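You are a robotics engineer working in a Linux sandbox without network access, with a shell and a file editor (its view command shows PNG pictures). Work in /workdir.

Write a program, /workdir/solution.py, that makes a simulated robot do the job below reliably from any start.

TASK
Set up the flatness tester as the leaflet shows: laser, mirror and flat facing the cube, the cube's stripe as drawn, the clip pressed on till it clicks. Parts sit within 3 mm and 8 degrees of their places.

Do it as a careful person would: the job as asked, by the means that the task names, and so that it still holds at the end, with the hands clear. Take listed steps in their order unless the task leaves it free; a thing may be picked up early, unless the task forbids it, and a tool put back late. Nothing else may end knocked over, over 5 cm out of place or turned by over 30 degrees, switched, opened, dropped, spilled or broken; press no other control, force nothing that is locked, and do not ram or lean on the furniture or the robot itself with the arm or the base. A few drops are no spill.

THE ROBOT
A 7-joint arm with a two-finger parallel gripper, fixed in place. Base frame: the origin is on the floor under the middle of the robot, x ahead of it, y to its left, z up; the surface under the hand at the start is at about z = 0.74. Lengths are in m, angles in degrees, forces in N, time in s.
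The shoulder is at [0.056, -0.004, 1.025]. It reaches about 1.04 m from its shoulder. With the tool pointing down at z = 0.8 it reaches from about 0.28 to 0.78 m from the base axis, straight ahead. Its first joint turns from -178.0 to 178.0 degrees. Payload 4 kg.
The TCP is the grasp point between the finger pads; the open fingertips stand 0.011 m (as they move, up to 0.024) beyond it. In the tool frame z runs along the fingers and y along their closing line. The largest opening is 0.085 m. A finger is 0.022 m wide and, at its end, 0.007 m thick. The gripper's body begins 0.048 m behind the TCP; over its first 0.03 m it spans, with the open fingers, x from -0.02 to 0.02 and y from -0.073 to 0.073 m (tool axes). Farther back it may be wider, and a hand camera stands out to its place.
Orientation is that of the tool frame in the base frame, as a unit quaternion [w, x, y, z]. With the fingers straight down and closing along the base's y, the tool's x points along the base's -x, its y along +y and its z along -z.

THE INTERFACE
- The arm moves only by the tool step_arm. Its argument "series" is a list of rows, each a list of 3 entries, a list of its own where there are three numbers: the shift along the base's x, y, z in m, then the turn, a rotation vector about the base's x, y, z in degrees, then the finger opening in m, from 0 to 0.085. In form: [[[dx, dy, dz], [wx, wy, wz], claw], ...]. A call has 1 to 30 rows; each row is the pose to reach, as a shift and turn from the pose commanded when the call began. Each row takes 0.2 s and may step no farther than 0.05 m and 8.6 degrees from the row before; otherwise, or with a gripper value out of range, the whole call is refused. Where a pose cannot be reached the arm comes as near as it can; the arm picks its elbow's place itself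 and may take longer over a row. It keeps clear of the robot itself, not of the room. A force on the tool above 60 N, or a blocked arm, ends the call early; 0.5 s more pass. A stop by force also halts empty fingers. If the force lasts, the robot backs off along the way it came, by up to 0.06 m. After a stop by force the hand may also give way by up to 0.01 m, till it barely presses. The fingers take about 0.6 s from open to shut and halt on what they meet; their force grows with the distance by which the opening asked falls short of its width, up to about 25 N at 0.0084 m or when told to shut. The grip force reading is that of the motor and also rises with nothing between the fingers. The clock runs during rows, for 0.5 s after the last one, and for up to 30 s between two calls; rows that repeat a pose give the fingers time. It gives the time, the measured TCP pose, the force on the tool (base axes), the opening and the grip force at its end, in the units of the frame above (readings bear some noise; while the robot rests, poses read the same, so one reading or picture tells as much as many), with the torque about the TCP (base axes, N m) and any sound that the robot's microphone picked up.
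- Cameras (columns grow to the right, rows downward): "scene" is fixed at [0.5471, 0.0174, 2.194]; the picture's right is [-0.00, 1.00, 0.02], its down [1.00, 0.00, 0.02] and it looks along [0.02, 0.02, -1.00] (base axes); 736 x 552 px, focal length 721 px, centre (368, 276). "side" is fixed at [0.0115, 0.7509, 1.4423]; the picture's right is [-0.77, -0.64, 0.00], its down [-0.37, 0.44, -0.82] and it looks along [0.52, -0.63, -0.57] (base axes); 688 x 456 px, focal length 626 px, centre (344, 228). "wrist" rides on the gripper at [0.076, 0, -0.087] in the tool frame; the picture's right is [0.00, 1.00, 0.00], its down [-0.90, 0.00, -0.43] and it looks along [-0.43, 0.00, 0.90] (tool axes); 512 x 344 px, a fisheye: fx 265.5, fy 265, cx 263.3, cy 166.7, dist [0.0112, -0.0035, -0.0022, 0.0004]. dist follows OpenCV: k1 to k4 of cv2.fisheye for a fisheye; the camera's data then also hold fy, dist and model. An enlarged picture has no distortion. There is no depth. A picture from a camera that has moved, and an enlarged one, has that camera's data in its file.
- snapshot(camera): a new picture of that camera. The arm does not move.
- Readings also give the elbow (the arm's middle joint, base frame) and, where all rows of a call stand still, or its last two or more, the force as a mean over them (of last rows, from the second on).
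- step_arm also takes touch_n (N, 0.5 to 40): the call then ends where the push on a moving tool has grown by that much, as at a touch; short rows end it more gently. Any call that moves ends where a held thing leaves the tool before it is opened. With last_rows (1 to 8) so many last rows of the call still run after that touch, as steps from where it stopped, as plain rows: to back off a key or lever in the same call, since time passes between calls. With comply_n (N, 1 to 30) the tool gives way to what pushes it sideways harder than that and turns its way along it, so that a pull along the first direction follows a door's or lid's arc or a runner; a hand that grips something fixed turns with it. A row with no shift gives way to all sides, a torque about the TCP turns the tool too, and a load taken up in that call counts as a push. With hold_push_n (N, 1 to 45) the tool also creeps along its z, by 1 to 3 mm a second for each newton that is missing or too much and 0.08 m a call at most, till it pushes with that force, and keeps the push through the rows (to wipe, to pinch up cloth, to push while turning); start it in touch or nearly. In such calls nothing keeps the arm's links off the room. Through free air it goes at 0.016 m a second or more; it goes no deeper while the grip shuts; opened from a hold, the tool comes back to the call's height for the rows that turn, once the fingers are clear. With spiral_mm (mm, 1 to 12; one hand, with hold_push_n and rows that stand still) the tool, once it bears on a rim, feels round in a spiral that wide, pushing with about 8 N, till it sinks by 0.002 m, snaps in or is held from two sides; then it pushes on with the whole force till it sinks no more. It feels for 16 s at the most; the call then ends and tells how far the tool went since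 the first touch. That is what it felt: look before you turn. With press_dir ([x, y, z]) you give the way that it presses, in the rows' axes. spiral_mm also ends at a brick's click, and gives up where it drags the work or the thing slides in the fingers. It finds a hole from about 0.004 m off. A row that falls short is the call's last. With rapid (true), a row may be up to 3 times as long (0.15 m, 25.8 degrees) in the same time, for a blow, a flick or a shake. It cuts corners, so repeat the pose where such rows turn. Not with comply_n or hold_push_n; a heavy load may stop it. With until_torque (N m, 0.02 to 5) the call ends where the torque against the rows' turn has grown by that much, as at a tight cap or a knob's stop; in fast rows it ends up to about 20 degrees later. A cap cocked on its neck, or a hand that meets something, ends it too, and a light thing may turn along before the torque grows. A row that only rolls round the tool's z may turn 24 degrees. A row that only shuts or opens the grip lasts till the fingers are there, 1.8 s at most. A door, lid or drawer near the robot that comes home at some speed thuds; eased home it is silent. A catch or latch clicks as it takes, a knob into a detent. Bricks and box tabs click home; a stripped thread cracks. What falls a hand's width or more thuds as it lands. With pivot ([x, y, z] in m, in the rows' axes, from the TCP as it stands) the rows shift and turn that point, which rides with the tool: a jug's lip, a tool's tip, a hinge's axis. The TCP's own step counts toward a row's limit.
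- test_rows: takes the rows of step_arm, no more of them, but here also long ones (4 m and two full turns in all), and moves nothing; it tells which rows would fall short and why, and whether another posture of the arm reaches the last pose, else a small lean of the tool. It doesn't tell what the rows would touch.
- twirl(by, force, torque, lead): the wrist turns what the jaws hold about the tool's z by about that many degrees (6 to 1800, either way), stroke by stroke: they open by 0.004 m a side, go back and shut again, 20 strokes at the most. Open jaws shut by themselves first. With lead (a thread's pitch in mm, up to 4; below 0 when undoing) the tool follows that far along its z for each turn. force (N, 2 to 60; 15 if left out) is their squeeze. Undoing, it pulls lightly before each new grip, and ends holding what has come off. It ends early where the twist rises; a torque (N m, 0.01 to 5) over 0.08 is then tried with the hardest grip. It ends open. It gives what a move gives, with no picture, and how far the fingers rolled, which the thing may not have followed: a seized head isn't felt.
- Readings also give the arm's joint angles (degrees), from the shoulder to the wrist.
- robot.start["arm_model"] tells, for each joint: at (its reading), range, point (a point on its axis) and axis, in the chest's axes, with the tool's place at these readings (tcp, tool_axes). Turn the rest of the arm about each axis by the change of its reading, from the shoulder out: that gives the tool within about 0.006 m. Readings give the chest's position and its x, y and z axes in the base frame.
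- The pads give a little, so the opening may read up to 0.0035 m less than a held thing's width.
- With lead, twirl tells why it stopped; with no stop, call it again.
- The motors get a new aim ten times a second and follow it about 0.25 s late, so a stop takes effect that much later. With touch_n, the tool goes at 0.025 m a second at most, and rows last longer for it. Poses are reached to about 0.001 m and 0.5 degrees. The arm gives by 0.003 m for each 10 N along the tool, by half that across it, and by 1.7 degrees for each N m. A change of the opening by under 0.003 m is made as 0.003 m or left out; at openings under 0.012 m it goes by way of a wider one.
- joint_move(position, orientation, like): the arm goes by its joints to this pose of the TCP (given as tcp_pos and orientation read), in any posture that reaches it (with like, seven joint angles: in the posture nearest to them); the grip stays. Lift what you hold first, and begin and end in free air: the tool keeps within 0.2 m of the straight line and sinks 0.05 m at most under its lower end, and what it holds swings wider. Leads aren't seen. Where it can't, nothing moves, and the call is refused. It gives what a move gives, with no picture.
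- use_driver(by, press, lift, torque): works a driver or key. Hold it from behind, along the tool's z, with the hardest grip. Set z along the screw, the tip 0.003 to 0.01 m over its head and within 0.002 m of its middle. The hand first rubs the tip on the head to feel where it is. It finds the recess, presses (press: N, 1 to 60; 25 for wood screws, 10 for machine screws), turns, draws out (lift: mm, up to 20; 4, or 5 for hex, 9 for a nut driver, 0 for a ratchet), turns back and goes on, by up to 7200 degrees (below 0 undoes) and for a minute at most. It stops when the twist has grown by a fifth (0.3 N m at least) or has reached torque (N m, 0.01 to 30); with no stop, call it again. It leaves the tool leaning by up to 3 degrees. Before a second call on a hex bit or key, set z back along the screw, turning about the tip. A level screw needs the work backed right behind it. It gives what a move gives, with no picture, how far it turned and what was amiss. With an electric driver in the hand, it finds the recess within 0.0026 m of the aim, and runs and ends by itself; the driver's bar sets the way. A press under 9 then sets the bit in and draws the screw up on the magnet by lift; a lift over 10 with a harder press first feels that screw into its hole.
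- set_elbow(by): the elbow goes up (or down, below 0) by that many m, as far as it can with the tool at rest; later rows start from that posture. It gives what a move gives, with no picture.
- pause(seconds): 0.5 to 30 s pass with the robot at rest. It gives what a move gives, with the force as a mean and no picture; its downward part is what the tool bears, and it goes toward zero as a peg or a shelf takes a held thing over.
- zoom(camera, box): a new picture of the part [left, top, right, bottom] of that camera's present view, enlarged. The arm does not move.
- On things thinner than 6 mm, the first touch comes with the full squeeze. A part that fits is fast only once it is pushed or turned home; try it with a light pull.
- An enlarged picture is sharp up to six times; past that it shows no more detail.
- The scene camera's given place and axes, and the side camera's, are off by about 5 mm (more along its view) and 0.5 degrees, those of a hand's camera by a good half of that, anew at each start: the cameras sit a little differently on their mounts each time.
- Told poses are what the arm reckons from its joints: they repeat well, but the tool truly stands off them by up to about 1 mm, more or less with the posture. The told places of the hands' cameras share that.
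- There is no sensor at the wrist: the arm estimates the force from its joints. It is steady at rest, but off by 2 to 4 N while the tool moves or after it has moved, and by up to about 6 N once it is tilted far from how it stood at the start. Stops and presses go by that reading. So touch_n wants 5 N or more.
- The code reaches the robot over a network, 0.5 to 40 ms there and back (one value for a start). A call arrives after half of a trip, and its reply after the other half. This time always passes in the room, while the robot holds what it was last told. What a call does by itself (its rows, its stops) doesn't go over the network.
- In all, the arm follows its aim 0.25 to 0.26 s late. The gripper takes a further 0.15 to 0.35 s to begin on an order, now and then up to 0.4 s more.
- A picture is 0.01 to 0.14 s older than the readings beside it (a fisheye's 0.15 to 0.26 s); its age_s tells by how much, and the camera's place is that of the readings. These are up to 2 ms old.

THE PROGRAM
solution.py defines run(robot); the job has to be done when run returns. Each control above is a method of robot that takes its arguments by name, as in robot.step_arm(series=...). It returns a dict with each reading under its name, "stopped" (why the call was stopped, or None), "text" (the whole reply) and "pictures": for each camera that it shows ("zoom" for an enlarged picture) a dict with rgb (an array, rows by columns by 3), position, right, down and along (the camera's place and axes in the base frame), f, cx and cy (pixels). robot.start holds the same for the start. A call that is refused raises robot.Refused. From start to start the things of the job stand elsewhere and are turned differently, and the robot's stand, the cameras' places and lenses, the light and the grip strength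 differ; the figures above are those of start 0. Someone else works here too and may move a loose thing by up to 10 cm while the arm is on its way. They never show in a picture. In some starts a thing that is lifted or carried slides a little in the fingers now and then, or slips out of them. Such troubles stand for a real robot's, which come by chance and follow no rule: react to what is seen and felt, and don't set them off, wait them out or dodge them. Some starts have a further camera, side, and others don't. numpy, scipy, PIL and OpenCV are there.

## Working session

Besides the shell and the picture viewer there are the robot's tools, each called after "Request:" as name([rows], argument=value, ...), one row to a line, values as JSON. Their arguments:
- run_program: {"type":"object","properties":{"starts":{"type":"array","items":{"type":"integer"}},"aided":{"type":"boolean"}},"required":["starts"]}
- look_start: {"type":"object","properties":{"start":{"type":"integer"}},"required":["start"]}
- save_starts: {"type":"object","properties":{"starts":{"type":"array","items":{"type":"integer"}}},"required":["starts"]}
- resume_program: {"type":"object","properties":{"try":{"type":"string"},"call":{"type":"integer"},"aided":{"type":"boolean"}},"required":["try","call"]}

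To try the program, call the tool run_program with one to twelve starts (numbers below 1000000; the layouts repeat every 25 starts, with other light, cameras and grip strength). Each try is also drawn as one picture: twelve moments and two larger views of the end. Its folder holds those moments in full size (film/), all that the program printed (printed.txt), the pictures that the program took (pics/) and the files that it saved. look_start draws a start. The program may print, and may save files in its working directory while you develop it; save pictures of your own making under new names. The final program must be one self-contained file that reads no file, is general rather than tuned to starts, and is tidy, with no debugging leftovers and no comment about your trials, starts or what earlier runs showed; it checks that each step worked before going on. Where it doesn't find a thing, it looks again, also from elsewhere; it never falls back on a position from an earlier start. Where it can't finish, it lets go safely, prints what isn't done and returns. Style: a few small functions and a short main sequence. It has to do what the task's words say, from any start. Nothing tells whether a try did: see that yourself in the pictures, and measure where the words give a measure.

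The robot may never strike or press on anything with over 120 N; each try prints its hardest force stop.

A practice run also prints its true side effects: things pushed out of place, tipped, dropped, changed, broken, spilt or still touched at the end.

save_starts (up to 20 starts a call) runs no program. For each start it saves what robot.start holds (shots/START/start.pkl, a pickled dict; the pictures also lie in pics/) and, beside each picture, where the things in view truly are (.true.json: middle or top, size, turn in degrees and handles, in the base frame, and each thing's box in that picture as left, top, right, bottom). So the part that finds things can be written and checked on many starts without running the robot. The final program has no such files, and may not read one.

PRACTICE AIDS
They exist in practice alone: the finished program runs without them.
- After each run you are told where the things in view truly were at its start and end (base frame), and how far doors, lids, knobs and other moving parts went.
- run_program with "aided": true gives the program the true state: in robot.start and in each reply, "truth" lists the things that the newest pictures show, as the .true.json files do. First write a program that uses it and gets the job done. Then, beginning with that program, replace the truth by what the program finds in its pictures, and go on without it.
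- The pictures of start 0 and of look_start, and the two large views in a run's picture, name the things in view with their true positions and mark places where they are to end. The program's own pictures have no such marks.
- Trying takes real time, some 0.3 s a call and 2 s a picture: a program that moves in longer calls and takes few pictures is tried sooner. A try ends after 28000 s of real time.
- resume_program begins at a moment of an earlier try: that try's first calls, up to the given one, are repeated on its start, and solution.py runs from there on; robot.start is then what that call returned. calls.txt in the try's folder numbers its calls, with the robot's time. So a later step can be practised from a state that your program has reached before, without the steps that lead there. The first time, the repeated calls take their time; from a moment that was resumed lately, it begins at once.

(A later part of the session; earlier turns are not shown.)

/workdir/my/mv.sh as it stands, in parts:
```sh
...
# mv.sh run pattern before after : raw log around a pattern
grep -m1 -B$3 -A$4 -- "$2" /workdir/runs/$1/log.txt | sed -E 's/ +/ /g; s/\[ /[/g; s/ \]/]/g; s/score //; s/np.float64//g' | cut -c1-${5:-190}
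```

Request:
run_program(starts=[26,27,28,29,34,35,55,57])

```text
start 26: the program ran to its end; ended at 828 s after 393 calls; force stops 0; side effects: none; picture: runs/023_start26/film.png
truly, at the start (base frame, m): breadboard middle [0.676, -0.031, 0.752], turned -92.0 degrees; slotted holder middle [0.367, -0.133, 0.757], turned 31.0 degrees; gold flat middle [0.554, -0.244, 0.768], turned -88.0 degrees; slotted holder middle [0.736, -0.242, 0.757], turned 70.0 degrees; blue lens middle [0.592, -0.243, 0.768], turned -88.0 degrees; slotted holder middle [0.382, -0.231, 0.757], turned 102.0 degrees; white screen middle [0.63, -0.242, 0.768], turned -88.0 degrees; slotted holder middle [0.811, -0.398, 0.757], turned 53.0 degrees; green mirror middle [0.668, -0.241, 0.768], turned -88.0 degrees; cube seat middle [0.648, 0.281, 0.753], turned 125.0 degrees; splitter cube middle [0.482, 0.05, 0.752], turned -33.0 degrees; laser cradle middle [0.457, 0.28, 0.756], turned 98.0 degrees; laser middle [0.812, 0.232, 0.752], turned -128.0 degrees; laser clip middle [0.49, 0.148, 0.749], turned -77.0 degrees; disk rest middle [0.555, -0.405, 0.752], turned 90.0 degrees; disk rest middle [0.555, -0.46, 0.752], turned 90.0 degrees
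truly, at the end (base frame, m): breadboard middle [0.676, -0.031, 0.752], turned -92.0 degrees; slotted holder middle [0.605, -0.059, 0.773], turned 88.0 degrees; gold flat middle [0.745, -0.064, 0.789], turned -92.0 degrees; slotted holder middle [0.745, -0.064, 0.773], turned 88.0 degrees; blue lens middle [0.678, 0.002, 0.789], turned 178.0 degrees; slotted holder middle [0.677, 0.002, 0.773], turned -2.0 degrees; white screen middle [0.605, -0.059, 0.789], turned -92.0 degrees; slotted holder middle [0.672, -0.139, 0.773], turned 178.0 degrees; green mirror middle [0.673, -0.14, 0.789], turned 178.0 degrees; cube seat middle [0.675, -0.061, 0.769], turned 88.0 degrees; splitter cube middle [0.675, -0.06, 0.788], turned -92.0 degrees; laser cradle middle [0.68, 0.067, 0.772], turned 87.0 degrees; laser middle [0.679, 0.064, 0.788], turned -93.0 degrees; laser clip middle [0.68, 0.067, 0.79], turned -93.0 degrees; slotted block middle [0.611, -0.243, 0.749], turned -88.0 degrees; leaflet middle [0.9, -0.075, 0.873], turned -88.0 degrees
The flatness tester is set up.

start 27: the program ran to its end; ended at 772 s after 376 calls; force stops 0; side effects: none; picture: runs/023_start27/film.png
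truly, at the start (base frame, m): breadboard middle [0.735, 0.033, 0.752], turned -90.0 degrees; slotted holder middle [0.658, -0.234, 0.757], turned 100.0 degrees; gold flat middle [0.669, -0.149, 0.768], turned -96.0 degrees; slotted holder middle [0.548, -0.043, 0.757], turned -82.0 degrees; blue lens middle [0.706, -0.153, 0.768], turned -96.0 degrees; slotted holder middle [0.614, -0.155, 0.757], turned 66.0 degrees; white screen middle [0.744, -0.157, 0.768], turned -96.0 degrees; slotted holder middle [0.772, -0.285, 0.757], turned 93.0 degrees; green mirror middle [0.782, -0.161, 0.768], turned -96.0 degrees; cube seat middle [0.476, 0.161, 0.753], turned -74.0 degrees; splitter cube middle [0.661, 0.211, 0.752], turned 82.0 degrees; laser cradle middle [0.757, 0.343, 0.756], turned 161.0 degrees; laser middle [0.564, 0.334, 0.752], turned 121.0 degrees; laser clip middle [0.538, 0.028, 0.749], turned 120.0 degrees; blue plug middle [0.533, 0.413, 0.747], turned 0.0 degrees; green plug middle [0.486, 0.413, 0.747], turned 0.0 degrees
truly, at the end (base frame, m): breadboard middle [0.735, 0.033, 0.752], turned -90.0 degrees; slotted holder middle [0.806, 0.002, 0.773], turned 89.0 degrees; gold flat middle [0.806, 0.002, 0.789], turned -91.0 degrees; slotted holder middle [0.666, 0.002, 0.773], turned -90.0 degrees; blue lens middle [0.736, 0.066, 0.789], turned 0.0 degrees; slotted holder middle [0.736, -0.076, 0.773], turned 180.0 degrees; white screen middle [0.666, 0.002, 0.789], turned -90.0 degrees; slotted holder middle [0.736, 0.066, 0.773], turned -180.0 degrees; green mirror middle [0.736, -0.076, 0.789], turned 180.0 degrees; cube seat middle [0.736, 0.003, 0.769], turned -90.0 degrees; splitter cube middle [0.736, 0.003, 0.788], turned 90.0 degrees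; laser cradle middle [0.736, 0.131, 0.772], turned 88.0 degrees; laser middle [0.735, 0.128, 0.788], turned -92.0 degrees; laser clip middle [0.736, 0.131, 0.79], turned -92.0 degrees; slotted block middle [0.725, -0.155, 0.749], turned -96.0 degrees
Looking again: the mirror holder is not where it was
The flatness tester is set up.

start 28: the program ran to its end; ended at 828 s after 393 calls; force stops 0; side effects: none; picture: runs/023_start28/film.png
truly, at the start (base frame, m): breadboard middle [0.682, 0.102, 0.752], turned -88.0 degrees; slotted holder middle [0.507, 0.087, 0.757], turned -102.0 degrees; gold flat middle [0.623, -0.113, 0.768], turned -87.0 degrees; slotted holder middle [0.497, -0.159, 0.757], turned -155.0 degrees; blue lens middle [0.661, -0.111, 0.768], turned -87.0 degrees; slotted holder middle [0.555, -0.228, 0.757], turned 167.0 degrees; white screen middle [0.699, -0.109, 0.768], turned -87.0 degrees; slotted holder middle [0.768, -0.188, 0.757], turned 151.0 degrees; green mirror middle [0.737, -0.107, 0.768], turned -87.0 degrees; cube seat middle [0.592, 0.455, 0.753], turned 89.0 degrees; splitter cube middle [0.503, 0.358, 0.752], turned 74.0 degrees; laser cradle middle [0.444, 0.051, 0.756], turned 109.0 degrees; laser middle [0.766, 0.389, 0.752], turned 169.0 degrees; laser clip middle [0.764, 0.326, 0.749], turned 125.0 degrees; disk rest middle [0.555, -0.305, 0.752], turned 90.0 degrees; disk rest middle [0.555, -0.36, 0.752], turned 90.0 degrees
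truly, at the end (base frame, m): breadboard middle [0.682, 0.102, 0.752], turned -88.0 degrees; slotted holder middle [0.681, 0.135, 0.773], turned -178.0 degrees; gold flat middle [0.754, 0.074, 0.789], turned -88.0 degrees; slotted holder middle [0.753, 0.074, 0.773], turned 92.0 degrees; blue lens middle [0.681, 0.135, 0.789], turned -178.0 degrees; slotted holder middle [0.686, -0.007, 0.773], turned -177.0 degrees; white screen middle [0.614, 0.068, 0.789], turned -88.0 degrees; slotted holder middle [0.613, 0.068, 0.773], turned 92.0 degrees; green mirror middle [0.687, -0.007, 0.789], turned -177.0 degrees; cube seat middle [0.683, 0.072, 0.769], turned 92.0 degrees; splitter cube middle [0.684, 0.072, 0.788], turned -87.0 degrees; laser cradle middle [0.678, 0.2, 0.772], turned 93.0 degrees; laser middle [0.677, 0.196, 0.788], turned -87.0 degrees; laser clip middle [0.678, 0.2, 0.79], turned -87.0 degrees; slotted block middle [0.68, -0.109, 0.749], turned -87.0 degrees; disk rest middle [0.555, -0.305, 0.752], turned 90.0 degrees
The flatness tester is set up.

start 29: the program ran to its end; ended at 792 s after 367 calls; force stops 0; side effects: none; picture: runs/023_start29/film.png
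truly, at the start (base frame, m): breadboard middle [0.509, 0.029, 0.752], turned 174.0 degrees; slotted holder middle [0.782, -0.211, 0.757], turned 46.0 degrees; gold flat middle [0.573, -0.129, 0.768], turned -97.0 degrees; slotted holder middle [0.436, -0.138, 0.757], turned 22.0 degrees; blue lens middle [0.611, -0.133, 0.768], turned -97.0 degrees; slotted holder middle [0.735, 0.088, 0.757], turned 81.0 degrees; white screen middle [0.649, -0.138, 0.768], turned -97.0 degrees; slotted holder middle [0.735, -0.032, 0.757], turned -125.0 degrees; green mirror middle [0.686, -0.142, 0.768], turned -97.0 degrees; cube seat middle [0.41, 0.214, 0.753], turned 110.0 degrees; splitter cube middle [0.759, 0.185, 0.752], turned 67.0 degrees; laser cradle middle [0.68, 0.182, 0.756], turned -126.0 degrees; laser middle [0.609, 0.272, 0.752], turned 108.0 degrees; laser clip middle [0.808, 0.353, 0.749], turned 121.0 degrees; red plug middle [0.389, 0.413, 0.747], turned 0.0 degrees; black plug middle [0.342, 0.413, 0.747], turned 0.0 degrees
truly, at the end (base frame, m): breadboard middle [0.509, 0.029, 0.752], turned 174.0 degrees; slotted holder middle [0.542, 0.025, 0.773], turned -96.0 degrees; gold flat middle [0.472, -0.038, 0.789], turned 174.0 degrees; slotted holder middle [0.487, 0.102, 0.773], turned 173.0 degrees; blue lens middle [0.542, 0.026, 0.789], turned -96.0 degrees; slotted holder middle [0.402, 0.04, 0.773], turned 84.0 degrees; white screen middle [0.487, 0.102, 0.789], turned -7.0 degrees; slotted holder middle [0.472, -0.038, 0.773], turned 174.0 degrees; green mirror middle [0.402, 0.041, 0.789], turned 84.0 degrees; cube seat middle [0.48, 0.032, 0.769], turned 174.0 degrees; splitter cube middle [0.48, 0.032, 0.788], turned 174.0 degrees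; laser cradle middle [0.607, 0.018, 0.772], turned -6.0 degrees; laser middle [0.604, 0.018, 0.788], turned 174.0 degrees; laser clip middle [0.607, 0.018, 0.79], turned 174.0 degrees; slotted block middle [0.63, -0.136, 0.749], turned -97.0 degrees; leaflet middle [0.919, 0.035, 0.873], turned -90.0 degrees
The flatness tester is set up.

start 34: the program ran to its end; ended at 854 s after 387 calls; force stops 0; side effects: none; picture: runs/023_start34/film.png
truly, at the start (base frame, m): breadboard middle [0.618, 0.093, 0.752], turned -99.0 degrees; slotted holder middle [0.414, 0.086, 0.757], turned 83.0 degrees; gold flat middle [0.559, -0.123, 0.768], turned -79.0 degrees; slotted holder middle [0.83, -0.221, 0.757], turned -75.0 degrees; blue lens middle [0.596, -0.116, 0.768], turned -79.0 degrees; slotted holder middle [0.341, -0.068, 0.757], turned 157.0 degrees; white screen middle [0.634, -0.109, 0.768], turned -79.0 degrees; slotted holder middle [0.796, -0.121, 0.757], turned 136.0 degrees; green mirror middle [0.671, -0.102, 0.768], turned -79.0 degrees; cube seat middle [0.507, 0.354, 0.753], turned -83.0 degrees; splitter cube middle [0.686, 0.368, 0.752], turned -112.0 degrees; laser cradle middle [0.441, 0.165, 0.756], turned 93.0 degrees; laser middle [0.615, 0.334, 0.752], turned -13.0 degrees; laser clip middle [0.337, 0.294, 0.749], turned 58.0 degrees; slotted block middle [0.615, -0.113, 0.749], turned -79.0 degrees
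truly, at the end (base frame, m): breadboard middle [0.618, 0.093, 0.752], turned -99.0 degrees; slotted holder middle [0.544, 0.073, 0.773], turned 81.0 degrees; gold flat middle [0.683, 0.052, 0.789], turned -99.0 degrees; slotted holder middle [0.602, -0.014, 0.773], turned -9.0 degrees; blue lens middle [0.623, 0.125, 0.789], turned -8.0 degrees; slotted holder middle [0.623, 0.125, 0.773], turned -9.0 degrees; white screen middle [0.545, 0.073, 0.789], turned -99.0 degrees; slotted holder middle [0.683, 0.052, 0.773], turned 81.0 degrees; green mirror middle [0.602, -0.015, 0.789], turned 171.0 degrees; cube seat middle [0.614, 0.063, 0.769], turned -99.0 degrees; splitter cube middle [0.614, 0.064, 0.788], turned -99.0 degrees; laser cradle middle [0.633, 0.189, 0.772], turned 81.0 degrees; laser middle [0.633, 0.186, 0.788], turned -99.0 degrees; laser clip middle [0.633, 0.189, 0.79], turned -99.0 degrees; slotted block middle [0.615, -0.113, 0.749], turned -79.0 degrees; leaflet middle [0.855, 0.15, 0.873], turned -91.0 degrees
The flatness tester is set up.

start 35: the program ran to its end; ended at 766 s after 350 calls; force stops 0; side effects: none; picture: runs/023_start35/film.png
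truly, at the start (base frame, m): breadboard middle [0.617, 0.102, 0.752], turned -88.0 degrees; slotted holder middle [0.455, 0.073, 0.757], turned 178.0 degrees; gold flat middle [0.503, -0.136, 0.768], turned -110.0 degrees; slotted holder middle [0.394, 0.136, 0.757], turned 77.0 degrees; blue lens middle [0.538, -0.149, 0.768], turned -110.0 degrees; slotted holder middle [0.409, -0.047, 0.757], turned -143.0 degrees; white screen middle [0.574, -0.162, 0.768], turned -110.0 degrees; slotted holder middle [0.37, -0.138, 0.757], turned 70.0 degrees; green mirror middle [0.61, -0.175, 0.768], turned -110.0 degrees; cube seat middle [0.692, 0.418, 0.753], turned -123.0 degrees; splitter cube middle [0.434, 0.262, 0.752], turned 67.0 degrees; laser cradle middle [0.351, 0.231, 0.756], turned 136.0 degrees; laser middle [0.618, 0.322, 0.752], turned -97.0 degrees; laser clip middle [0.758, 0.316, 0.749], turned -11.0 degrees; disk rest middle [0.505, -0.305, 0.752], turned 90.0 degrees; disk rest middle [0.505, -0.36, 0.752], turned 90.0 degrees
truly, at the end (base frame, m): breadboard middle [0.617, 0.102, 0.752], turned -88.0 degrees; slotted holder middle [0.616, 0.134, 0.773], turned 2.0 degrees; gold flat middle [0.689, 0.074, 0.789], turned -87.0 degrees; slotted holder middle [0.622, -0.007, 0.773], turned 2.0 degrees; blue lens middle [0.617, 0.134, 0.789], turned 2.0 degrees; slotted holder middle [0.549, 0.069, 0.773], turned -87.0 degrees; white screen middle [0.549, 0.069, 0.789], turned -87.0 degrees; slotted holder middle [0.689, 0.074, 0.773], turned 93.0 degrees; green mirror middle [0.622, -0.007, 0.789], turned -177.0 degrees; cube seat middle [0.619, 0.072, 0.769], turned -88.0 degrees; splitter cube middle [0.618, 0.072, 0.788], turned 92.0 degrees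; laser cradle middle [0.614, 0.2, 0.772], turned 92.0 degrees; laser middle [0.615, 0.196, 0.788], turned -88.0 degrees; laser clip middle [0.614, 0.2, 0.79], turned 92.0 degrees; slotted block middle [0.556, -0.155, 0.749], turned -110.0 degrees; leaflet middle [0.857, 0.02, 0.873], turned -92.0 degrees
The flatness tester is set up.

start 55: the program ran to its end; ended at 765 s after 357 calls; force stops 0; side effects: none; picture: runs/023_start55/film.png
truly, at the start (base frame, m): breadboard middle [0.589, 0.223, 0.752], turned -87.0 degrees; slotted holder middle [0.729, 0.06, 0.757], turned 115.0 degrees; gold flat middle [0.563, 0.033, 0.768], turned -88.0 degrees; slotted holder middle [0.769, -0.038, 0.757], turned 6.0 degrees; blue lens middle [0.601, 0.035, 0.768], turned -88.0 degrees; slotted holder middle [0.567, -0.085, 0.757], turned 137.0 degrees; white screen middle [0.639, 0.036, 0.768], turned -88.0 degrees; slotted holder middle [0.817, -0.099, 0.757], turned -11.0 degrees; green mirror middle [0.677, 0.037, 0.768], turned -88.0 degrees; cube seat middle [0.447, 0.471, 0.753], turned -100.0 degrees; splitter cube middle [0.367, 0.524, 0.752], turned 169.0 degrees; laser cradle middle [0.688, 0.578, 0.756], turned -167.0 degrees; laser middle [0.605, 0.46, 0.752], turned 1.0 degrees; laser clip middle [0.434, 0.253, 0.749], turned -111.0 degrees; slotted block middle [0.62, 0.035, 0.749], turned -88.0 degrees; disk rest middle [0.505, -0.155, 0.752], turned 90.0 degrees
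truly, at the end (base frame, m): breadboard middle [0.589, 0.223, 0.752], turned -87.0 degrees; slotted holder middle [0.596, 0.115, 0.773], turned -177.0 degrees; gold flat middle [0.662, 0.197, 0.789], turned -87.0 degrees; slotted holder middle [0.588, 0.256, 0.773], turned -177.0 degrees; blue lens middle [0.588, 0.256, 0.789], turned 3.0 degrees; slotted holder middle [0.661, 0.197, 0.773], turned 93.0 degrees; white screen middle [0.522, 0.189, 0.789], turned -87.0 degrees; slotted holder middle [0.522, 0.189, 0.773], turned 93.0 degrees; green mirror middle [0.596, 0.115, 0.789], turned -177.0 degrees; cube seat middle [0.591, 0.193, 0.769], turned 93.0 degrees; splitter cube middle [0.592, 0.194, 0.788], turned -87.0 degrees; laser cradle middle [0.584, 0.321, 0.772], turned -87.0 degrees; laser middle [0.585, 0.318, 0.788], turned -87.0 degrees; laser clip middle [0.584, 0.321, 0.79], turned -87.0 degrees; slotted block middle [0.62, 0.035, 0.749], turned -88.0 degrees; disk rest middle [0.505, -0.155, 0.752], turned 90.0 degrees
The flatness tester is set up.

start 57: the program ran to its end; ended at 770 s after 367 calls; force stops 0; side effects: none; picture: runs/023_start57/film.png
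truly, at the start (base frame, m): breadboard middle [0.627, 0.152, 0.752], turned -92.0 degrees; slotted holder middle [0.69, -0.116, 0.757], turned 38.0 degrees; gold flat middle [0.496, -0.04, 0.768], turned -110.0 degrees; slotted holder middle [0.829, -0.085, 0.757], turned 142.0 degrees; blue lens middle [0.532, -0.053, 0.768], turned -110.0 degrees; slotted holder middle [0.369, -0.043, 0.757], turned -179.0 degrees; white screen middle [0.568, -0.066, 0.768], turned -110.0 degrees; slotted holder middle [0.432, 0.068, 0.757], turned 119.0 degrees; green mirror middle [0.604, -0.079, 0.768], turned -110.0 degrees; cube seat middle [0.676, 0.462, 0.753], turned -176.0 degrees; splitter cube middle [0.447, 0.436, 0.752], turned -138.0 degrees; laser cradle middle [0.471, 0.365, 0.756], turned -34.0 degrees; laser middle [0.587, 0.421, 0.752], turned 145.0 degrees; laser clip middle [0.437, 0.16, 0.749], turned -70.0 degrees; disk rest middle [0.505, -0.255, 0.752], turned 90.0 degrees; slotted block middle [0.55, -0.06, 0.749], turned -110.0 degrees
truly, at the end (base frame, m): breadboard middle [0.627, 0.152, 0.752], turned -92.0 degrees; slotted holder middle [0.696, 0.121, 0.773], turned -92.0 degrees; gold flat middle [0.697, 0.121, 0.789], turned -92.0 degrees; slotted holder middle [0.628, 0.186, 0.773], turned -2.0 degrees; blue lens middle [0.629, 0.186, 0.789], turned 178.0 degrees; slotted holder middle [0.556, 0.124, 0.773], turned -92.0 degrees; white screen middle [0.557, 0.124, 0.789], turned -92.0 degrees; slotted holder middle [0.624, 0.044, 0.773], turned 178.0 degrees; green mirror middle [0.624, 0.044, 0.789], turned 178.0 degrees; cube seat middle [0.626, 0.122, 0.769], turned 88.0 degrees; splitter cube middle [0.627, 0.122, 0.788], turned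 -92.0 degrees; laser cradle middle [0.63, 0.251, 0.772], turned -91.0 degrees; laser middle [0.629, 0.247, 0.788], turned -90.0 degrees; laser clip middle [0.63, 0.251, 0.79], turned -91.0 degrees; slotted block middle [0.55, -0.06, 0.749], turned -110.0 degrees; disk rest middle [0.505, -0.255, 0.752], turned 90.0 degrees
The flatness tester is set up.
```

```bash
cd /workdir; S='s/ +/ /g; s/\[ /[/g; s/ \]/]/g; s/score //; s/np.float64//g'; for r in runs/023*; do echo -n "$r roll: "; grep 'level LASER' $r/log.txt | sed -E "$S" | sed -E 's/.*\] \[[^ ]+ [^ ]+ ([^ ]+)\] moved.*/\1/' | tr '\n' ' '; echo " inserts $(grep -c 'line_up' $r/log.txt) setdowns $(grep -c SET_DOWN $r/log.txt) idfalse $(grep -c 'identify False' $r/log.txt) straighten $(grep -c STRAIGHTEN $r/log.txt) wall $(tail -1 $r/log.txt | cut -c1-6)"; done; grep -B8 -A22 'PRINT.*mirror holder' runs/023_start27/log.txt | grep -v '    mv' | sed -E "$S" | cut -c1-140; python3 my/t37.py 023
```

```text
runs/023_start26 roll: 10.1 -7.4 1.8  inserts 13 setdowns 0 idfalse 9 straighten 0 wall [1465]
runs/023_start27 roll: 7.3 -4.9 2.3  inserts 13 setdowns 0 idfalse 0 straighten 0 wall [1404]
runs/023_start28 roll: 6.1 -5.7 -5.9 5.6 1.1  inserts 13 setdowns 1 idfalse 0 straighten 1 wall [1508]
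runs/023_start29 roll: -2.3  inserts 13 setdowns 2 idfalse 0 straighten 1 wall [1435]
runs/023_start34 roll: -2.5  inserts 13 setdowns 0 idfalse 10 straighten 2 wall [1516]
runs/023_start35 roll: -2.6  inserts 13 setdowns 1 idfalse 0 straighten 0 wall [1411]
runs/023_start55 roll: 7.8 -2.3  inserts 13 setdowns 0 idfalse 1 straighten 2 wall [1404]
runs/023_start57 roll: -5.1 -11.1 2.2  inserts 13 setdowns 0 idfalse 1 straighten 1 wall [1459]
[1060] fit#68 locate HOLDER 0.84/371 [805.8 1.9 756.4] [89.2 0. -0.2] moved [1.1 -0.3 1.] [-0. -0.2 -0.5]
[1060] INSTALL mirror holder
[1061] plan mirror holder axis 0 costs 0.3 [('0.0', 0.0, [156.0, 0.0, -0.0]), ('0.0', 0.0, [90.0, 0.0, -0.0])] tcp [0. 0. 26.4] [734.3 -75.5
[1061] PICK mirror holder
[1061] TAKE_HOLD mirror holder
[1064] fit#69 locate HOLDER 0.04/-240 [609.1 -144.2 740.1] [-114.5 -0. -0.2] moved [-3.7 11.1 0.5] [0.1 0.3 0.]
[1067] fit#70 lean HOLDER 0.05/-172 [611.4 -141.1 752.1] [-109. 6.9 -25.3] moved [8.5 -1. 10.3] [15.6 20.8 6.9]
[1067] PRINT Looking again: the mirror holder is not where it was
[1067] FREE_HAND
[1070] TAKE_STOCK
[1073] fit#71 sight_board BOARD 0.92/509 [735.5 32.4 740.7] [-90.3 -0. 0.1] moved [0.6 -0.1 1.3] [-0. -0.1 0.]
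[1076] fit#72 locate FACED_PLATE 0.96/136 [669. -148.7 745.1] [-96. -0.2 0.1] moved [0.6 0.7 -0.5] [-0.2 0.1 0.2]
[1079] fit#73 locate CLEAR_PLATE 0.95/203 [707.5 -153. 746.4] [-96. -0. 0.3] moved [1.4 0.3 1.2] [-0.1 -0.2 0.2]
[1082] fit#74 locate HOLDER 0.00/-267 [620.5 -151.1 739.6] [-106.5 0. 0.] moved [7.5 4.2 0.] [-0. -0. 8.]
[1085] fit#75 lean HOLDER 0.06/-186 [636. -140.6 743.4] [-163.4 8.4 -34.3] moved [16.3 0.8 0.7] [31.1 19.1 -52.5]
[1085] FIND mirror holder
[1085] LOOK_AROUND
[1101] IDENTIFY mirror holder
[1108] fit#76 locate HOLDER 0.78/379 [545.9 -191.7 739.8] [60.7 0.1 -0.2] moved [0.6 0.2 0.] [-0.2 0.2 180.]
023_start26 ['mirror holder d=51 t=353 fails=1', 'screen holder d=2 t=400 fails=4', 'lens holder d=1 t=444 fails=4']
023_start27 []
023_start28 []
023_start29 []
023_start34 ['flat holder d=86 t=360 fails=1', 'mirror holder d=1 t=396 fails=1', 'screen holder d=2 t=447 fails=4', 'lens holder d=2 t=500 fails=4']
023_start35 []
023_start55 ['cradle d=82 t=268 fails=1']
023_start57 ['mirror d=0 t=138 fails=1']
```

```bash
cd /workdir; ls; ls src my; wc -l src/*; cat my/build.sh
```

```text
__pycache__
my
pics
runs
shots
solution.py
src
src_v1
src_v2
start0
my:
D0.pkl
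aid.py
base.py
build.sh
cal1.py
dbg.py
e1.py
e2.py
e3.py
ed.py
exp1.py
geo.py
lg.sh
lib.py
m1.png
m2.png
m3.png
m_block.png
m_clip.png
m_cradle.png
m_cube.png
m_holder.png
m_laser.png
m_seat.png
mkstate.py
mont.py
mv.sh
ortho.py
parts.py
r1.py
r2.py
r3.py
state.py
t1.py
t10.py
t11.py
t12.py
t13.py
t14.py
t15.py
t16.py
t17.py
t18.py
t19.py
t2.py
t20.py
t21.py
t22.py
t23.py
t3.py
t30.py
t31.py
t32.py
t33.py
t34.py
t35.py
t36.py
t37.py
t4.py
t5.py
t6.py
t7.py
t8.py
t9.py
v1.py
v2.py
v3.py

src:
a_shapes.py
b_vision.py
c_plan.py
d_motion.py
e_bench.py
f_survey.py
g_task.py
  269 src/a_shapes.py
  197 src/b_vision.py
  207 src/c_plan.py
  119 src/d_motion.py
  107 src/e_bench.py
  147 src/f_survey.py
  484 src/g_task.py
 1530 total
#!/bin/bash
cd /workdir; cat src/*.py "$@" > solution.py; python3 -m py_compile solution.py && wc -l solution.py
```

```bash
cd /workdir; cat src/a_*.py src/b_*.py
```

```text
"""Sets up the flatness tester in the leaflet's order.

Parts are found and measured by fitting their edges to the hand camera's pictures. A grasp is chosen
that suits both where a part lies and where it goes; failing that, the part is first put down elsewhere.
Poses are 4 x 4 matrices in metres; the parts' drawings are in millimetres.
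"""
import itertools
import re
from contextlib import suppress

import cv2
import numpy as np
from numpy.linalg import inv, norm
from scipy import ndimage
from scipy.optimize import least_squares
from scipy.spatial import ConvexHull, KDTree
from scipy.spatial.transform import Rotation

TABLE = 0.74
X, Y, UP = np.eye(3)


class Trouble(Exception):
    """A step went wrong; the text says how."""


# ---------------------------------------------------------------- poses

def frame(shift=(0, 0, 0), turn=(0, 0, 0)):
    pose = np.eye(4)
    pose[:3, :3] = Rotation.from_rotvec(turn, degrees=True).as_matrix()
    pose[:3, 3] = shift
    return pose


def spin(yaw, x=0., y=0., z=0.):
    return frame((x, y, z), (0, 0, yaw))


def raised(pose, by):
    return frame(UP * by) @ pose


def nudged(pose, shift=(0, 0, 0), turn=(0, 0, 0), about=(0, 0, 0)):
    """The pose shifted, and turned round one of its own points, all in the base's axes."""
    point = carry(pose, np.asarray(about, float))
    return frame(point + shift, turn) @ frame(-point) @ pose


def carry(pose, points):
    return points @ np.swapaxes(pose[..., :3, :3], -1, -2) + (pose[:3, 3] if pose.ndim == 2 else pose[:, None, :3, 3])


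def gap(start, end):
    """Shift and turn, in the base's axes, from one pose to another."""
    turn = Rotation.from_matrix(end[:3, :3] @ start[:3, :3].T).as_rotvec(degrees=True)
    return end[:3, 3] - start[:3, 3], turn


def lean(pose):
    return np.degrees(np.arccos(np.minimum(abs(pose[..., 2, 2]), 1)))


def levelled(pose, about):
    """An upright pose without its slight tilt."""
    return nudged(pose, turn=np.degrees(np.cross(pose[:3, 2], UP)), about=about)


def unit(v):
    return v / np.maximum(norm(v, axis=-1, keepdims=True), 1e-12)


def dot(a, b):
    return np.sum(a * b, -1)


def wrap(angle):
    return (angle + 180) % 360 - 180


# ---------------------------------------------------------------- shapes

def box(x, y, z):
    return np.array(list(itertools.product(x, y, z)), float)


def prism(axis, span, outline):
    return np.array([np.roll([s, a, b], axis) for a, b in outline for s in span], float)


def ring(centre, radius, axis=2, n=20):
    a = np.arange(n) * 2 * np.pi / n
    return np.roll(np.c_[radius * np.cos(a), radius * np.sin(a), 0 * a], axis - 2, axis=1) + centre


def rod(x0, x1, z, radius):
    return np.vstack([ring((x, 0, z), radius, 0) for x in (x0, x1)])


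def oblong(x0, x1, y0, y1, z):
    return np.array([[x0, y0, z], [x1, y0, z], [x1, y1, z], [x0, y1, z]], float)


def mirrored(solid, *axes):
    solids = [solid]
    for axis in axes:
        solids += [s * np.where(np.arange(3) == axis, -1, 1) for s in solids]
    return solids


def wall(axis, span, inner, outer, foot, top):
    """A wall that runs along x or y, with a lead-in on its inner top edge."""
    outline = [(inner, foot), (outer, foot), (outer, top), (inner + 1, top), (inner, top - 1.5)]
    return prism(axis, span, [p[::-1] for p in outline] if axis else outline)


def holes(z):
    return [(ring((x, 0, level), 3.55), normal) for x in (-11, 11) for level, normal in ((z, UP), (0, -UP))]


class Shape:
    """Convex solids and flat marks, with sample points along every edge that a picture can show."""

    def __init__(self, solids, marks=(), step=1.):
        self.solids = [s / 1000 for s in solids]
        self.corners = np.vstack(self.solids)
        self.low, self.high = self.corners.min(0), self.corners.max(0)
        self.middle, self.radius = (self.low + self.high) / 2, norm(self.high - self.low) / 2
        hulls = [ConvexHull(s) for s in self.solids]
        self.planes = [np.unique(h.equations.round(7), axis=0) for h in hulls]
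        edges = [(*h.points[np.delete(h.simplices[f], k)], h.equations[f, :3], h.equations[g, :3])
                 for h in hulls for (f, k), g in np.ndenumerate(h.neighbors)
                 if g > f and h.equations[f, :3] @ h.equations[g, :3] < .9995]
        edges += [(loop[k - 1] / 1000, loop[k] / 1000, np.array(normal), np.array(normal))
                  for loop, normal in marks for k in range(len(loop) == 2, len(loop))]
        samples = [(a + (b - a) * (k + .5) / n, unit(b - a), n1, n2) for a, b, n1, n2 in edges
                   for n in [max(1, round(norm(b - a) * 1000 / step))] for k in range(n)]
        points, along, n1, n2 = np.array(samples).transpose(1, 0, 2)
        around = np.array([self.contains(points + 1.2e-4 * (np.cos(a) * n1 + np.sin(a) * np.cross(along, n1)))
                           for a in np.radians(np.arange(15, 360, 30))])
        flush = (around.sum(0) == 6) & ((around != np.roll(around, 1, 0)).sum(0) == 2) & (dot(n1, n2) < .85)
        keep = ~flush & ~around.all(0)
        self.points, self.along, self.n1, self.n2 = points[keep], along[keep], n1[keep], n2[keep]
        self.is_mark = dot(self.n1, self.n2) > .9995
        self.is_round = (dot(self.n1, self.n2) > .85) & ~self.is_mark
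        grid = box(*np.linspace(self.low, self.high, 17)[1::2].T)
        self.inside = grid[self.contains(grid)]

    def contains(self, points):
        return np.any([(points @ p[:, :3].T + p[:, 3]).max(1) < 0 for p in self.planes], 0)

    def hides(self, points, eye):
        hidden = np.zeros(len(points), bool)
        for p in self.planes:
            a, b = p[:, :3] @ points.T + p[:, 3:] + 5e-5, (p[:, :3] @ eye + p[:, 3] + 5e-5)[:, None]
            t = a / (a - b + 1e-12)
            hidden |= np.where(a > 0, np.where(b < 0, t, 2), 0).max(0) < np.where((a <= 0) & (b > 0), t, 1).min(0)
        return hidden

    def visible(self, pose, eye, others=()):
        """Indices of the edge points in sight of the eye, given other (shape, pose) pairs."""
        own_eye = carry(inv(pose), eye)
        front1, front2 = dot(own_eye - self.points, self.n1) > 0, dot(own_eye - self.points, self.n2) > 0
        seen = np.flatnonzero(np.where(self.is_round, front1 != front2, front1 | front2))
        seen = seen[~self.hides(self.points[seen], own_eye)]
        middle = carry(pose, self.middle)
        for shape, at in others:
            if norm(np.cross(carry(at, shape.middle) - eye, unit(middle - eye))) < shape.radius + self.radius:
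                seen = seen[~shape.hides(carry(inv(at) @ pose, self.points[seen]), carry(inv(at), eye))]
        return seen

    def resting(self, up, yaw, place=(0, 0, 0)):
        """The pose in which it lies on a place with this axis of its own upward."""
        pose = spin(yaw) @ frame(turn=Rotation.align_vectors([UP], [up])[0].as_rotvec(degrees=True))
        return nudged(pose, place - np.r_[carry(pose, self.middle)[:2], carry(pose, self.corners)[:, 2].min()])

    def twins(self):
        """Its turns that fill the same box but differ in looks, beginning with no turn."""
        size, found = self.high - self.low, []
        for turn in sorted(Rotation.create_group('O').as_rotvec(degrees=True), key=lambda t: norm(t * (2, 2, 1))):
            twin = frame(self.middle, turn) @ frame(-self.middle)
            if np.allclose(abs(twin[:3, :3]) @ size, size):
                points = KDTree(carry(twin, self.points))
                found += [twin] * all(points.query(carry(other, self.points))[0].max() > .0012 for other in found)
        return np.array(found)


# The board's places as the leaflet shows them from above, the laser at -x: x and y in mm, turn in degrees.
PLACES = {'cradle': (-98, 0, 0), 'seat': (30, 0, 0), 'flat': (30, 70, 0), 'mirror': (108, 0, -90),
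          'screen': (30, -70, 0), 'lens': (-33, 0, 90)}
PINS = [carry(spin(turn, x, y), np.array([side, 0, 0])) for x, y, turn in PLACES.values() for side in (-11, 11)]
DECK = box((-139.6, 139.6), (-94.7, 94.7), (0, 16))
PRINT = [(oblong(*sides, 16), UP) for sides in ((-134.1, -19.85, -89.25, -58), (-60, 97, -.75, .75),
                                                (29.25, 30.75, -59.1, 59.1))]
GRID = [(ring(hole, radius, n=8), UP) for hole in box(range(-125, 126, 25), range(-75, 76, 25), [16])
        for radius in (1.95, 2.38) if hole[0] > -20 or hole[1] > -60]
BOARD = Shape([DECK], PRINT + [(ring(pin + UP * 23.8, 1.65, n=10), UP) for pin in PINS], step=3)
BOARD_CLOSE = Shape([DECK], PRINT + GRID, step=1.5)
BLOCK = Shape([box((-25, 25), (-72, 72), (0, 17.7))], step=2)
HOLDER = Shape([box((-24.05, 24.05), (-11, 11), (0, 10))] + mirrored(wall(1, (-11, 11), 18.45, 24.05, 10, 33.85), 0)
               + mirrored(wall(0, (14.55, 18.45), 4.4, 11, 10, 33.85), 0, 1), holes(10))
SEAT = Shape([box((-18, 18), (-18, 18), (0, 19.5))] + mirrored(wall(1, (-18, 18), 12.9, 18, 19.5, 25.5), 0)
             + mirrored(wall(0, (-12.9, 12.9), 12.9, 18, 19.5, 25.5), 1), holes(19.5))
CRADLE = Shape([box((-19, 19), (-16, 16), (0, 21.4))] + mirrored(wall(0, (-19, 19), 10.35, 16, 21.4, 31.5), 1)
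               + mirrored(wall(1, (16, 19), 9.45, 14, 11.5, 31.5), 0, 1), holes(21.4))
STRIPE = (carry(spin(45), oblong(-15.6, 15.6, -1.25, 1.25, 25)), UP)
CAP = [(carry(spin(turn), box([12.45], (-12.4, 12.4), [22.85])), carry(spin(turn), X)) for turn in (0, 90, 180, 270)]
CUBE = Shape([box((-12.4, 12.4), (-12.4, 12.4), (0.2, 25))], [STRIPE, *CAP])
LASER = Shape(mirrored(prism(1, (-12, 12), [(0, 32), (24, 32), (24, 20.7), (22, 19.5), (2, 19.5), (0, 20.7)]), 0)
              + [rod(-19.5, 19.5, 12, 10), rod(32, 39, 12, 4)])
CLIP = Shape([box((-9, 9), (-19.55, 19.55), (22.9, 27.9))] + mirrored(box((-9, 9), (10.8, 19.55), (12.3, 22.9)), 1)
             + mirrored(prism(0, (-9, 9), [(19.55, 0), (19.55, 12.3), (16.45, 12.3), (16.45, 2), (17.55, 0)]), 1))
SLOTS = box([0], (-.057, -.019, .019, .057), [.005])
SLAB = box((-18, 18), (-4, 4), (0, 46))
FACED_PLATE = Shape([SLAB], [(ring((0, -4.1, 22), 12.5, 1, 48), (0, -1, 0))])
CLEAR_PLATE = Shape([SLAB], [(ring((0, 4.1 * side, 22), 12.5, 1, 48), (0, side, 0)) for side in (-1, 1)])


class Part:
    """A thing on the bench. It goes on `host` at `place`, sinking `depth` into it. `turns` are the turns
    about its z that leave it alike, `grip_cost` rates gripping it along its x, y and z, and `sides` are
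    those of its axes that can point up when it lies loose, the usual one first."""

    def __init__(self, name, shape, host=None, place=None, depth=0., turns=(0, 180), grip_cost=(0, 0, 0),
                 sides=(UP, X, Y, -UP), colour=None):
        self.name, self.shape, self.host, self.place, self.depth = name, shape, host, place, depth
        self.turns, self.grip_cost, self.sides, self.colour = turns, grip_cost, sides, colour
        self.pose, self.fitted, self.unsure = None, False, False        # unsure: which way round it is
        self.last_seen, self.up = None, sides[0]                        # what is known while it is lost

    def goals(self):
        return [self.host.pose @ self.place @ spin(turn) for turn in self.turns]

    def centre(self):
        return carry(self.pose, self.shape.middle)

    def lose(self):
        self.last_seen, self.up = self.centre(), self.pose[2, :3]
        self.pose, self.fitted = None, False

    def check_place(self, tilt=7):
        """Notes whether it sits in its place; if so, its pose is taken the way round that the leaflet has it."""
        self.fitted, goal, middle = False, self.goals()[0], self.shape.middle
        weights = (.2, 1, 1) if self.shape is LASER else 1            # it is set level where it lies
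        for pose in (self.pose @ spin(turn) for turn in self.turns):
            if norm(carry(pose, middle) - carry(goal, middle)) < .005 and norm(gap(pose, goal)[1] @ goal[:3, :3] * weights) < tilt:
                self.pose, self.fitted = pose, True
                break
        return self.fitted


def leaflet_steps(board):
    """The parts in the order of the leaflet's steps 2 to 8."""
    def pinned(name, shape, place):
        x, y, turn = PLACES[place]
        return Part(name, shape, board, spin(turn, x / 1000, y / 1000, .016), .008, grip_cost=(0, .6, 0))

    def plate(name, colour, faced):
        return Part(name, FACED_PLATE if faced else CLEAR_PLATE, holders[name], frame(UP * .01), .024,
                    (0,) if faced else (0, 180), (0, 2, 0), (UP, Y, -Y, X), colour)

    cradle, seat = pinned('cradle', CRADLE, 'cradle'), pinned('seat', SEAT, 'seat')
    holders = {name: pinned(name + ' holder', HOLDER, name) for name in ('flat', 'mirror', 'screen', 'lens')}
    return [cradle, seat,
            Part('cube', CUBE, seat, frame(UP * .0195), .006),
            Part('laser', LASER, cradle, frame(UP * .0194), .012, (0,), (1.5, 0, 0), (UP, X), 'gold'),
            Part('clip', CLIP, cradle, frame(UP * .0192), .0123, grip_cost=(2, 0, 2), sides=(X, UP, Y, -UP), colour='red'),
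            *holders.values(),
            plate('flat', 'gold', True), plate('mirror', 'green', True), plate('screen', 'white', False), plate('lens', 'blue', False)]

# ---------------------------------------------------------------- pictures

# How far a fit may shift (m) and turn (degrees) a pose; the last two are in the tool's axes.
LYING = np.array([.02, .02, .0007, .2, .2, 20])
LOOSE = np.array([.005, .005, .005, 6, 6, 6])
SLIDING = np.array([.005, .0005, .005, .1, .1, .1])
SWIVELLING = np.array([.005, .0005, .005, .1, 4, .1])
SURE, LIKELY = .55, .36                              # the agreement asked of a new find, and of a thing that stayed put
CLEARLY = 25                                         # the lead in evidence that settles a choice between poses
COLOURS = {'gold': (.45, .37, .18), 'green': (.21, .48, .31), 'blue': (.17, .31, .52), 'red': (.5, .26, .24),
           'white': (.32, .345, .335)}


def camera_pose(picture):
    axes = np.array([picture['right'], picture['down'], picture['along']]).T
    return frame(picture['position'], Rotation.from_matrix(axes).as_rotvec(degrees=True))


class View:
    """A picture with the pose of its camera and the (shape, pose) pairs that are always in its way."""

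    def __init__(self, picture, pose, blinds=()):
        self.picture, self.pose, self.eye, self.rgb = picture, pose, pose[:3, 3], picture['rgb']
        self.blinds, self.slopes = blinds, None

    def project(self, points):
        lens, seen = self.picture, (points - self.eye) @ self.pose[:3, :3]
        if 'dist' in lens:
            angle = np.arctan2(norm(seen[..., :2], axis=-1, keepdims=True), seen[..., 2:])
            bend = 1 + sum(k * angle ** (2 * i + 2) for i, k in enumerate(lens['dist']))
            flat = unit(seen[..., :2]) * angle * bend
        else:
            flat = seen[..., :2] / np.maximum(seen[..., 2:], 1e-3)
        return flat * (lens['f'], lens.get('fy', lens['f'])) + (lens['cx'] - .5, lens['cy'] - .5)

    def rays(self, pixels):
        flat = (pixels + .5 - (self.picture['cx'], self.picture['cy'])) / self.picture['f']
        return np.concatenate([flat, np.ones_like(flat[..., :1])], -1) @ self.pose[:3, :3].T

    def shows(self, pixels, border=3):
        return np.all((pixels > border) & (pixels < np.array(self.rgb.shape[1::-1]) - border), -1)

    def pixel_size(self, point):
        return norm(point - self.eye) / self.picture['f']

    def patch(self, centre, half, pixel):
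        """An undistorted view aimed at a point, `half` metres to each side, `pixel` metres a pixel."""
        n, pose = 2 * int(half / pixel), self.pose.copy()
        pose[:3, 2] = unit(centre - self.eye)
        pose[:3, 0] = unit(np.cross(pose[:3, 1], pose[:3, 2]))
        pose[:3, 1] = np.cross(pose[:3, 2], pose[:3, 0])
        view = View({'rgb': None, 'f': norm(centre - self.eye) / pixel, 'cx': n / 2, 'cy': n / 2}, pose, self.blinds)
        source = self.project(self.eye + view.rays(np.dstack(np.mgrid[:n, :n][::-1]))).astype(np.float32)
        smooth = cv2.GaussianBlur(self.rgb, (0, 0), max(.4 * pixel / self.pixel_size(centre), .3))
        view.rgb = cv2.remap(smooth, source, None, cv2.INTER_CUBIC, borderMode=cv2.BORDER_REPLICATE)
        return view

    def gradients(self):
        if self.slopes is None:
            self.slopes = gradients(self.rgb)
        return self.slopes

    def outline(self, shape, pose, others=()):
        """The edge points in the picture: their indices, pixels and normals."""
        seen = shape.visible(pose, self.eye, [*others, *self.blinds])
        pixels = self.project(carry(pose, shape.points[seen]))
        along = self.project(carry(pose, shape.points[seen] + 1e-4 * shape.along[seen])) - pixels
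        ok = self.shows(pixels) & (norm(along, axis=1) > .25e-4 / self.pixel_size(pose[:3, 3]))
        return seen[ok], pixels[ok], unit(along[ok])[:, ::-1] * (1, -1)


def gradients(rgb):
    smooth = cv2.GaussianBlur(rgb.astype(np.float32), (0, 0), .8)
    level = 64 * np.sqrt(cv2.blur(smooth.mean(2), (21, 21)) + 6)[..., None]
    return cv2.Scharr(smooth, -1, 1, 0) / level, cv2.Scharr(smooth, -1, 0, 1) / level


def edge_field(gx, gy, faint=.08):
    """Two channels that tell the edges' direction but neither their sign nor, much, their strength."""
    xx, yy, xy = dot(gx, gx), dot(gy, gy), dot(gx, gy)
    return np.dstack([xx - yy, 2 * xy]) / (xx + yy + faint ** 2)[..., None]


def edge_offsets(view, pixels, normals, reach):
    """How far along each normal the picture's nearest clear edge lies, in pixels; nan where there is none."""
    steps, along = np.arange(-reach, reach + .1, .5), normals[:, ::-1] * (1, -1)
    if not len(pixels):
        return np.zeros(0)
    lines = [(pixels[:, None] + steps[:, None] * normals[:, None] + k * along[:, None]).astype(np.float32)
             for k in (-1.5, 0, 1.5)]
    gx, gy = (sum(cv2.remap(g, line, None, cv2.INTER_LINEAR) for line in lines) / 3 for g in view.gradients())
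    across, askew = (norm(gx * d[:, :1, None] + gy * d[:, 1:, None], axis=2) for d in (normals, along))
    before, here, after = across[:, :-2], across[:, 1:-1], across[:, 2:]
    peak = (here > before) & (here >= after) & (here > 2.5 * askew[:, 1:-1]) & (here > .07)
    merit = peak * np.sqrt(np.minimum(here, .4)) / (1 + (2 * steps[1:-1] / reach) ** 2)
    best = np.arange(len(pixels)), merit.argmax(1)
    fine = .25 * (before - after)[best] / np.minimum((before - 2 * here + after)[best], -1e-9)
    return np.where(merit[best] > 0, steps[1:-1][best[1]] + fine, np.nan)


def borne_out(view, shape, pose, others):
    """For each spot of the picture where the shape should show an edge, whether it does."""
    seen, pixels, normals = view.outline(shape, pose, others)
    pixel, to_eye = view.pixel_size(pose[:3, 3]), carry(inv(pose), view.eye) - shape.points[seen]
    bevel = (dot(to_eye, shape.n1[seen]) > 0) & (dot(to_eye, shape.n2[seen]) > 0) & ~shape.is_mark[seen]
    close = abs(edge_offsets(view, pixels, normals, max(3, .0006 / pixel))) < np.maximum(.8, (.00018 + .00015 * bevel) / pixel)
    spots = np.unique(np.rint(pixels / max(1.5, .0008 / pixel)) @ (1, 1j), return_inverse=True)[1]
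    return np.bincount(spots, close) > 0


def agreement(view, shape, pose, others=()):
    close = borne_out(view, shape, pose, others)
    return close.sum() / (len(close) + 5)


def evidence(view, shape, pose, others=()):
    """Unlike the agreement, this grows with the length of the edges in sight, so it can rank rival poses."""
    close = borne_out(view, shape, pose, others)
    return close.sum() - .5 * (~close).sum()


def believed(score, pose, expected, point):
    return score > (LIKELY if norm(carry(pose, point) - carry(expected, point)) < .0025 else SURE)


def colour(view, shape, pose, others):
    """The name of the colour of a shape's +x half."""
    seen = shape.visible(pose, view.eye, [*others, *view.blinds])
    seen = seen[(shape.points[seen, 0] > 0) & ~shape.is_mark[seen]]
    pixels = view.project(carry(pose, shape.points[seen] - .002 * (shape.n1[seen] + shape.n2[seen])))
    columns, rows = np.rint(pixels[view.shows(pixels)]).astype(int).T
    rgb = np.median(view.rgb[rows, columns], 0) + 1. if len(rows) else np.ones(3)
    return min(COLOURS, key=lambda name: norm(rgb / rgb.sum() - COLOURS[name]))


def fit(view, shape, start, slack, others, reach):
    """Moves a pose till the shape's edges lie on the picture's."""
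    def moved(x):
        return nudged(start, x[:3] * slack[:3], x[3:] * slack[3:], shape.middle)

    x, pixel = np.zeros(6), view.pixel_size(carry(start, shape.middle))
    for span in np.geomspace(max(reach / pixel, 3), 2.5, 6):
        seen, pixels, normals = view.outline(shape, moved(x), others)
        offsets = edge_offsets(view, pixels, normals, span)
        found = np.isfinite(offsets)
        if found.sum() < 15:
            return start
        points, normals, offsets = shape.points[seen[found]], normals[found], offsets[found]
        slope = np.array([dot(view.project(carry(moved(x + d), points)) - pixels[found], normals)
                          for d in np.eye(6) * 1e-4]).T / 1e-4
        step = np.zeros(6)
        for _ in range(5):
            weight = 200 / len(points) / (span / 3) ** 2 / (1 + ((offsets - slope @ step) / (span / 5)) ** 2)
            step = np.linalg.solve(slope.T * weight @ slope + np.eye(6), slope.T * weight @ offsets - x)
        x += step
    return moved(x)


def search(view, shape, guesses, span, others=(), normal=UP, focus=None):
    """Slides each guessed pose over the plane with this normal, up to `span` (or, given two, across and down
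    the picture); gives the best matches. `focus` is the centre and radius of a piece of the shape to go by."""
    centre, radius = focus or (np.mean([carry(pose, shape.middle) for pose in guesses], 0), shape.radius)
    pixel = max(radius / (120 if focus else 42), .7 * view.pixel_size(centre))
    patch = view.patch(centre, 1.15 * radius + np.max(span) + 4 * pixel, pixel)
    field = cv2.GaussianBlur(edge_field(*patch.gradients()), (0, 0), .6)
    margin, matches = (np.ones(2) * span / pixel).astype(int), []
    for pose in guesses:
        _, pixels, normals = patch.outline(shape, pose, others)
        inner = patch.shows(pixels, margin + 1)
        cell, (nx, ny) = np.rint(pixels[inner]).astype(int) - margin, normals[inner].T
        stencil = np.zeros((*(len(field) - 2 * margin[::-1]), 2), np.float32)
        stencil[cell[:, 1], cell[:, 0]] = np.c_[nx * nx - ny * ny, 2 * nx * ny]
        scores = cv2.matchTemplate(field, stencil, cv2.TM_CCORR) / (dot(stencil, stencil).sum() + 20)
        _, score, _, where = cv2.minMaxLoc(scores)
        ray = patch.rays(patch.project(centre) + where - margin)
        matches.append((score, nudged(pose, patch.eye + ray * dot(centre - patch.eye, normal) / dot(ray, normal) - centre)))
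    return sorted(matches, key=lambda match: -match[0])


def measure(view, shape, guesses, span, slack, others=(), **how):
    """The best fit from the guesses' best matches."""
    starts = [start for _, start in search(view, shape, guesses, span, others, **how)[:3]]
    reaches = (.0006, .0012) if 'focus' in how else (shape.radius / 40, shape.radius / 16)
    fits = [fit(view, shape, start, slack, others, reach) for start in starts for reach in reaches]
    return max(fits, key=lambda pose: evidence(view, shape, pose, others))


def measure_leaning(view, shape, pose, span, others):
    """The best fit when the shape may be tilted any way from this pose."""
    dice, sight = np.random.default_rng(0), unit(carry(pose, shape.middle) - view.eye)
    for spread in (16, 9, 4):
        throws = dice.normal(0, spread, (10 * spread, 4))
        guesses = [nudged(pose, sight * throw[3] / 2500, throw[:3], shape.middle) for throw in throws]
        rivals = pose, measure(view, shape, [pose, *guesses], span, LOOSE, others)
        pose = max(rivals, key=lambda rival: evidence(view, shape, rival, others))
    return pose
```

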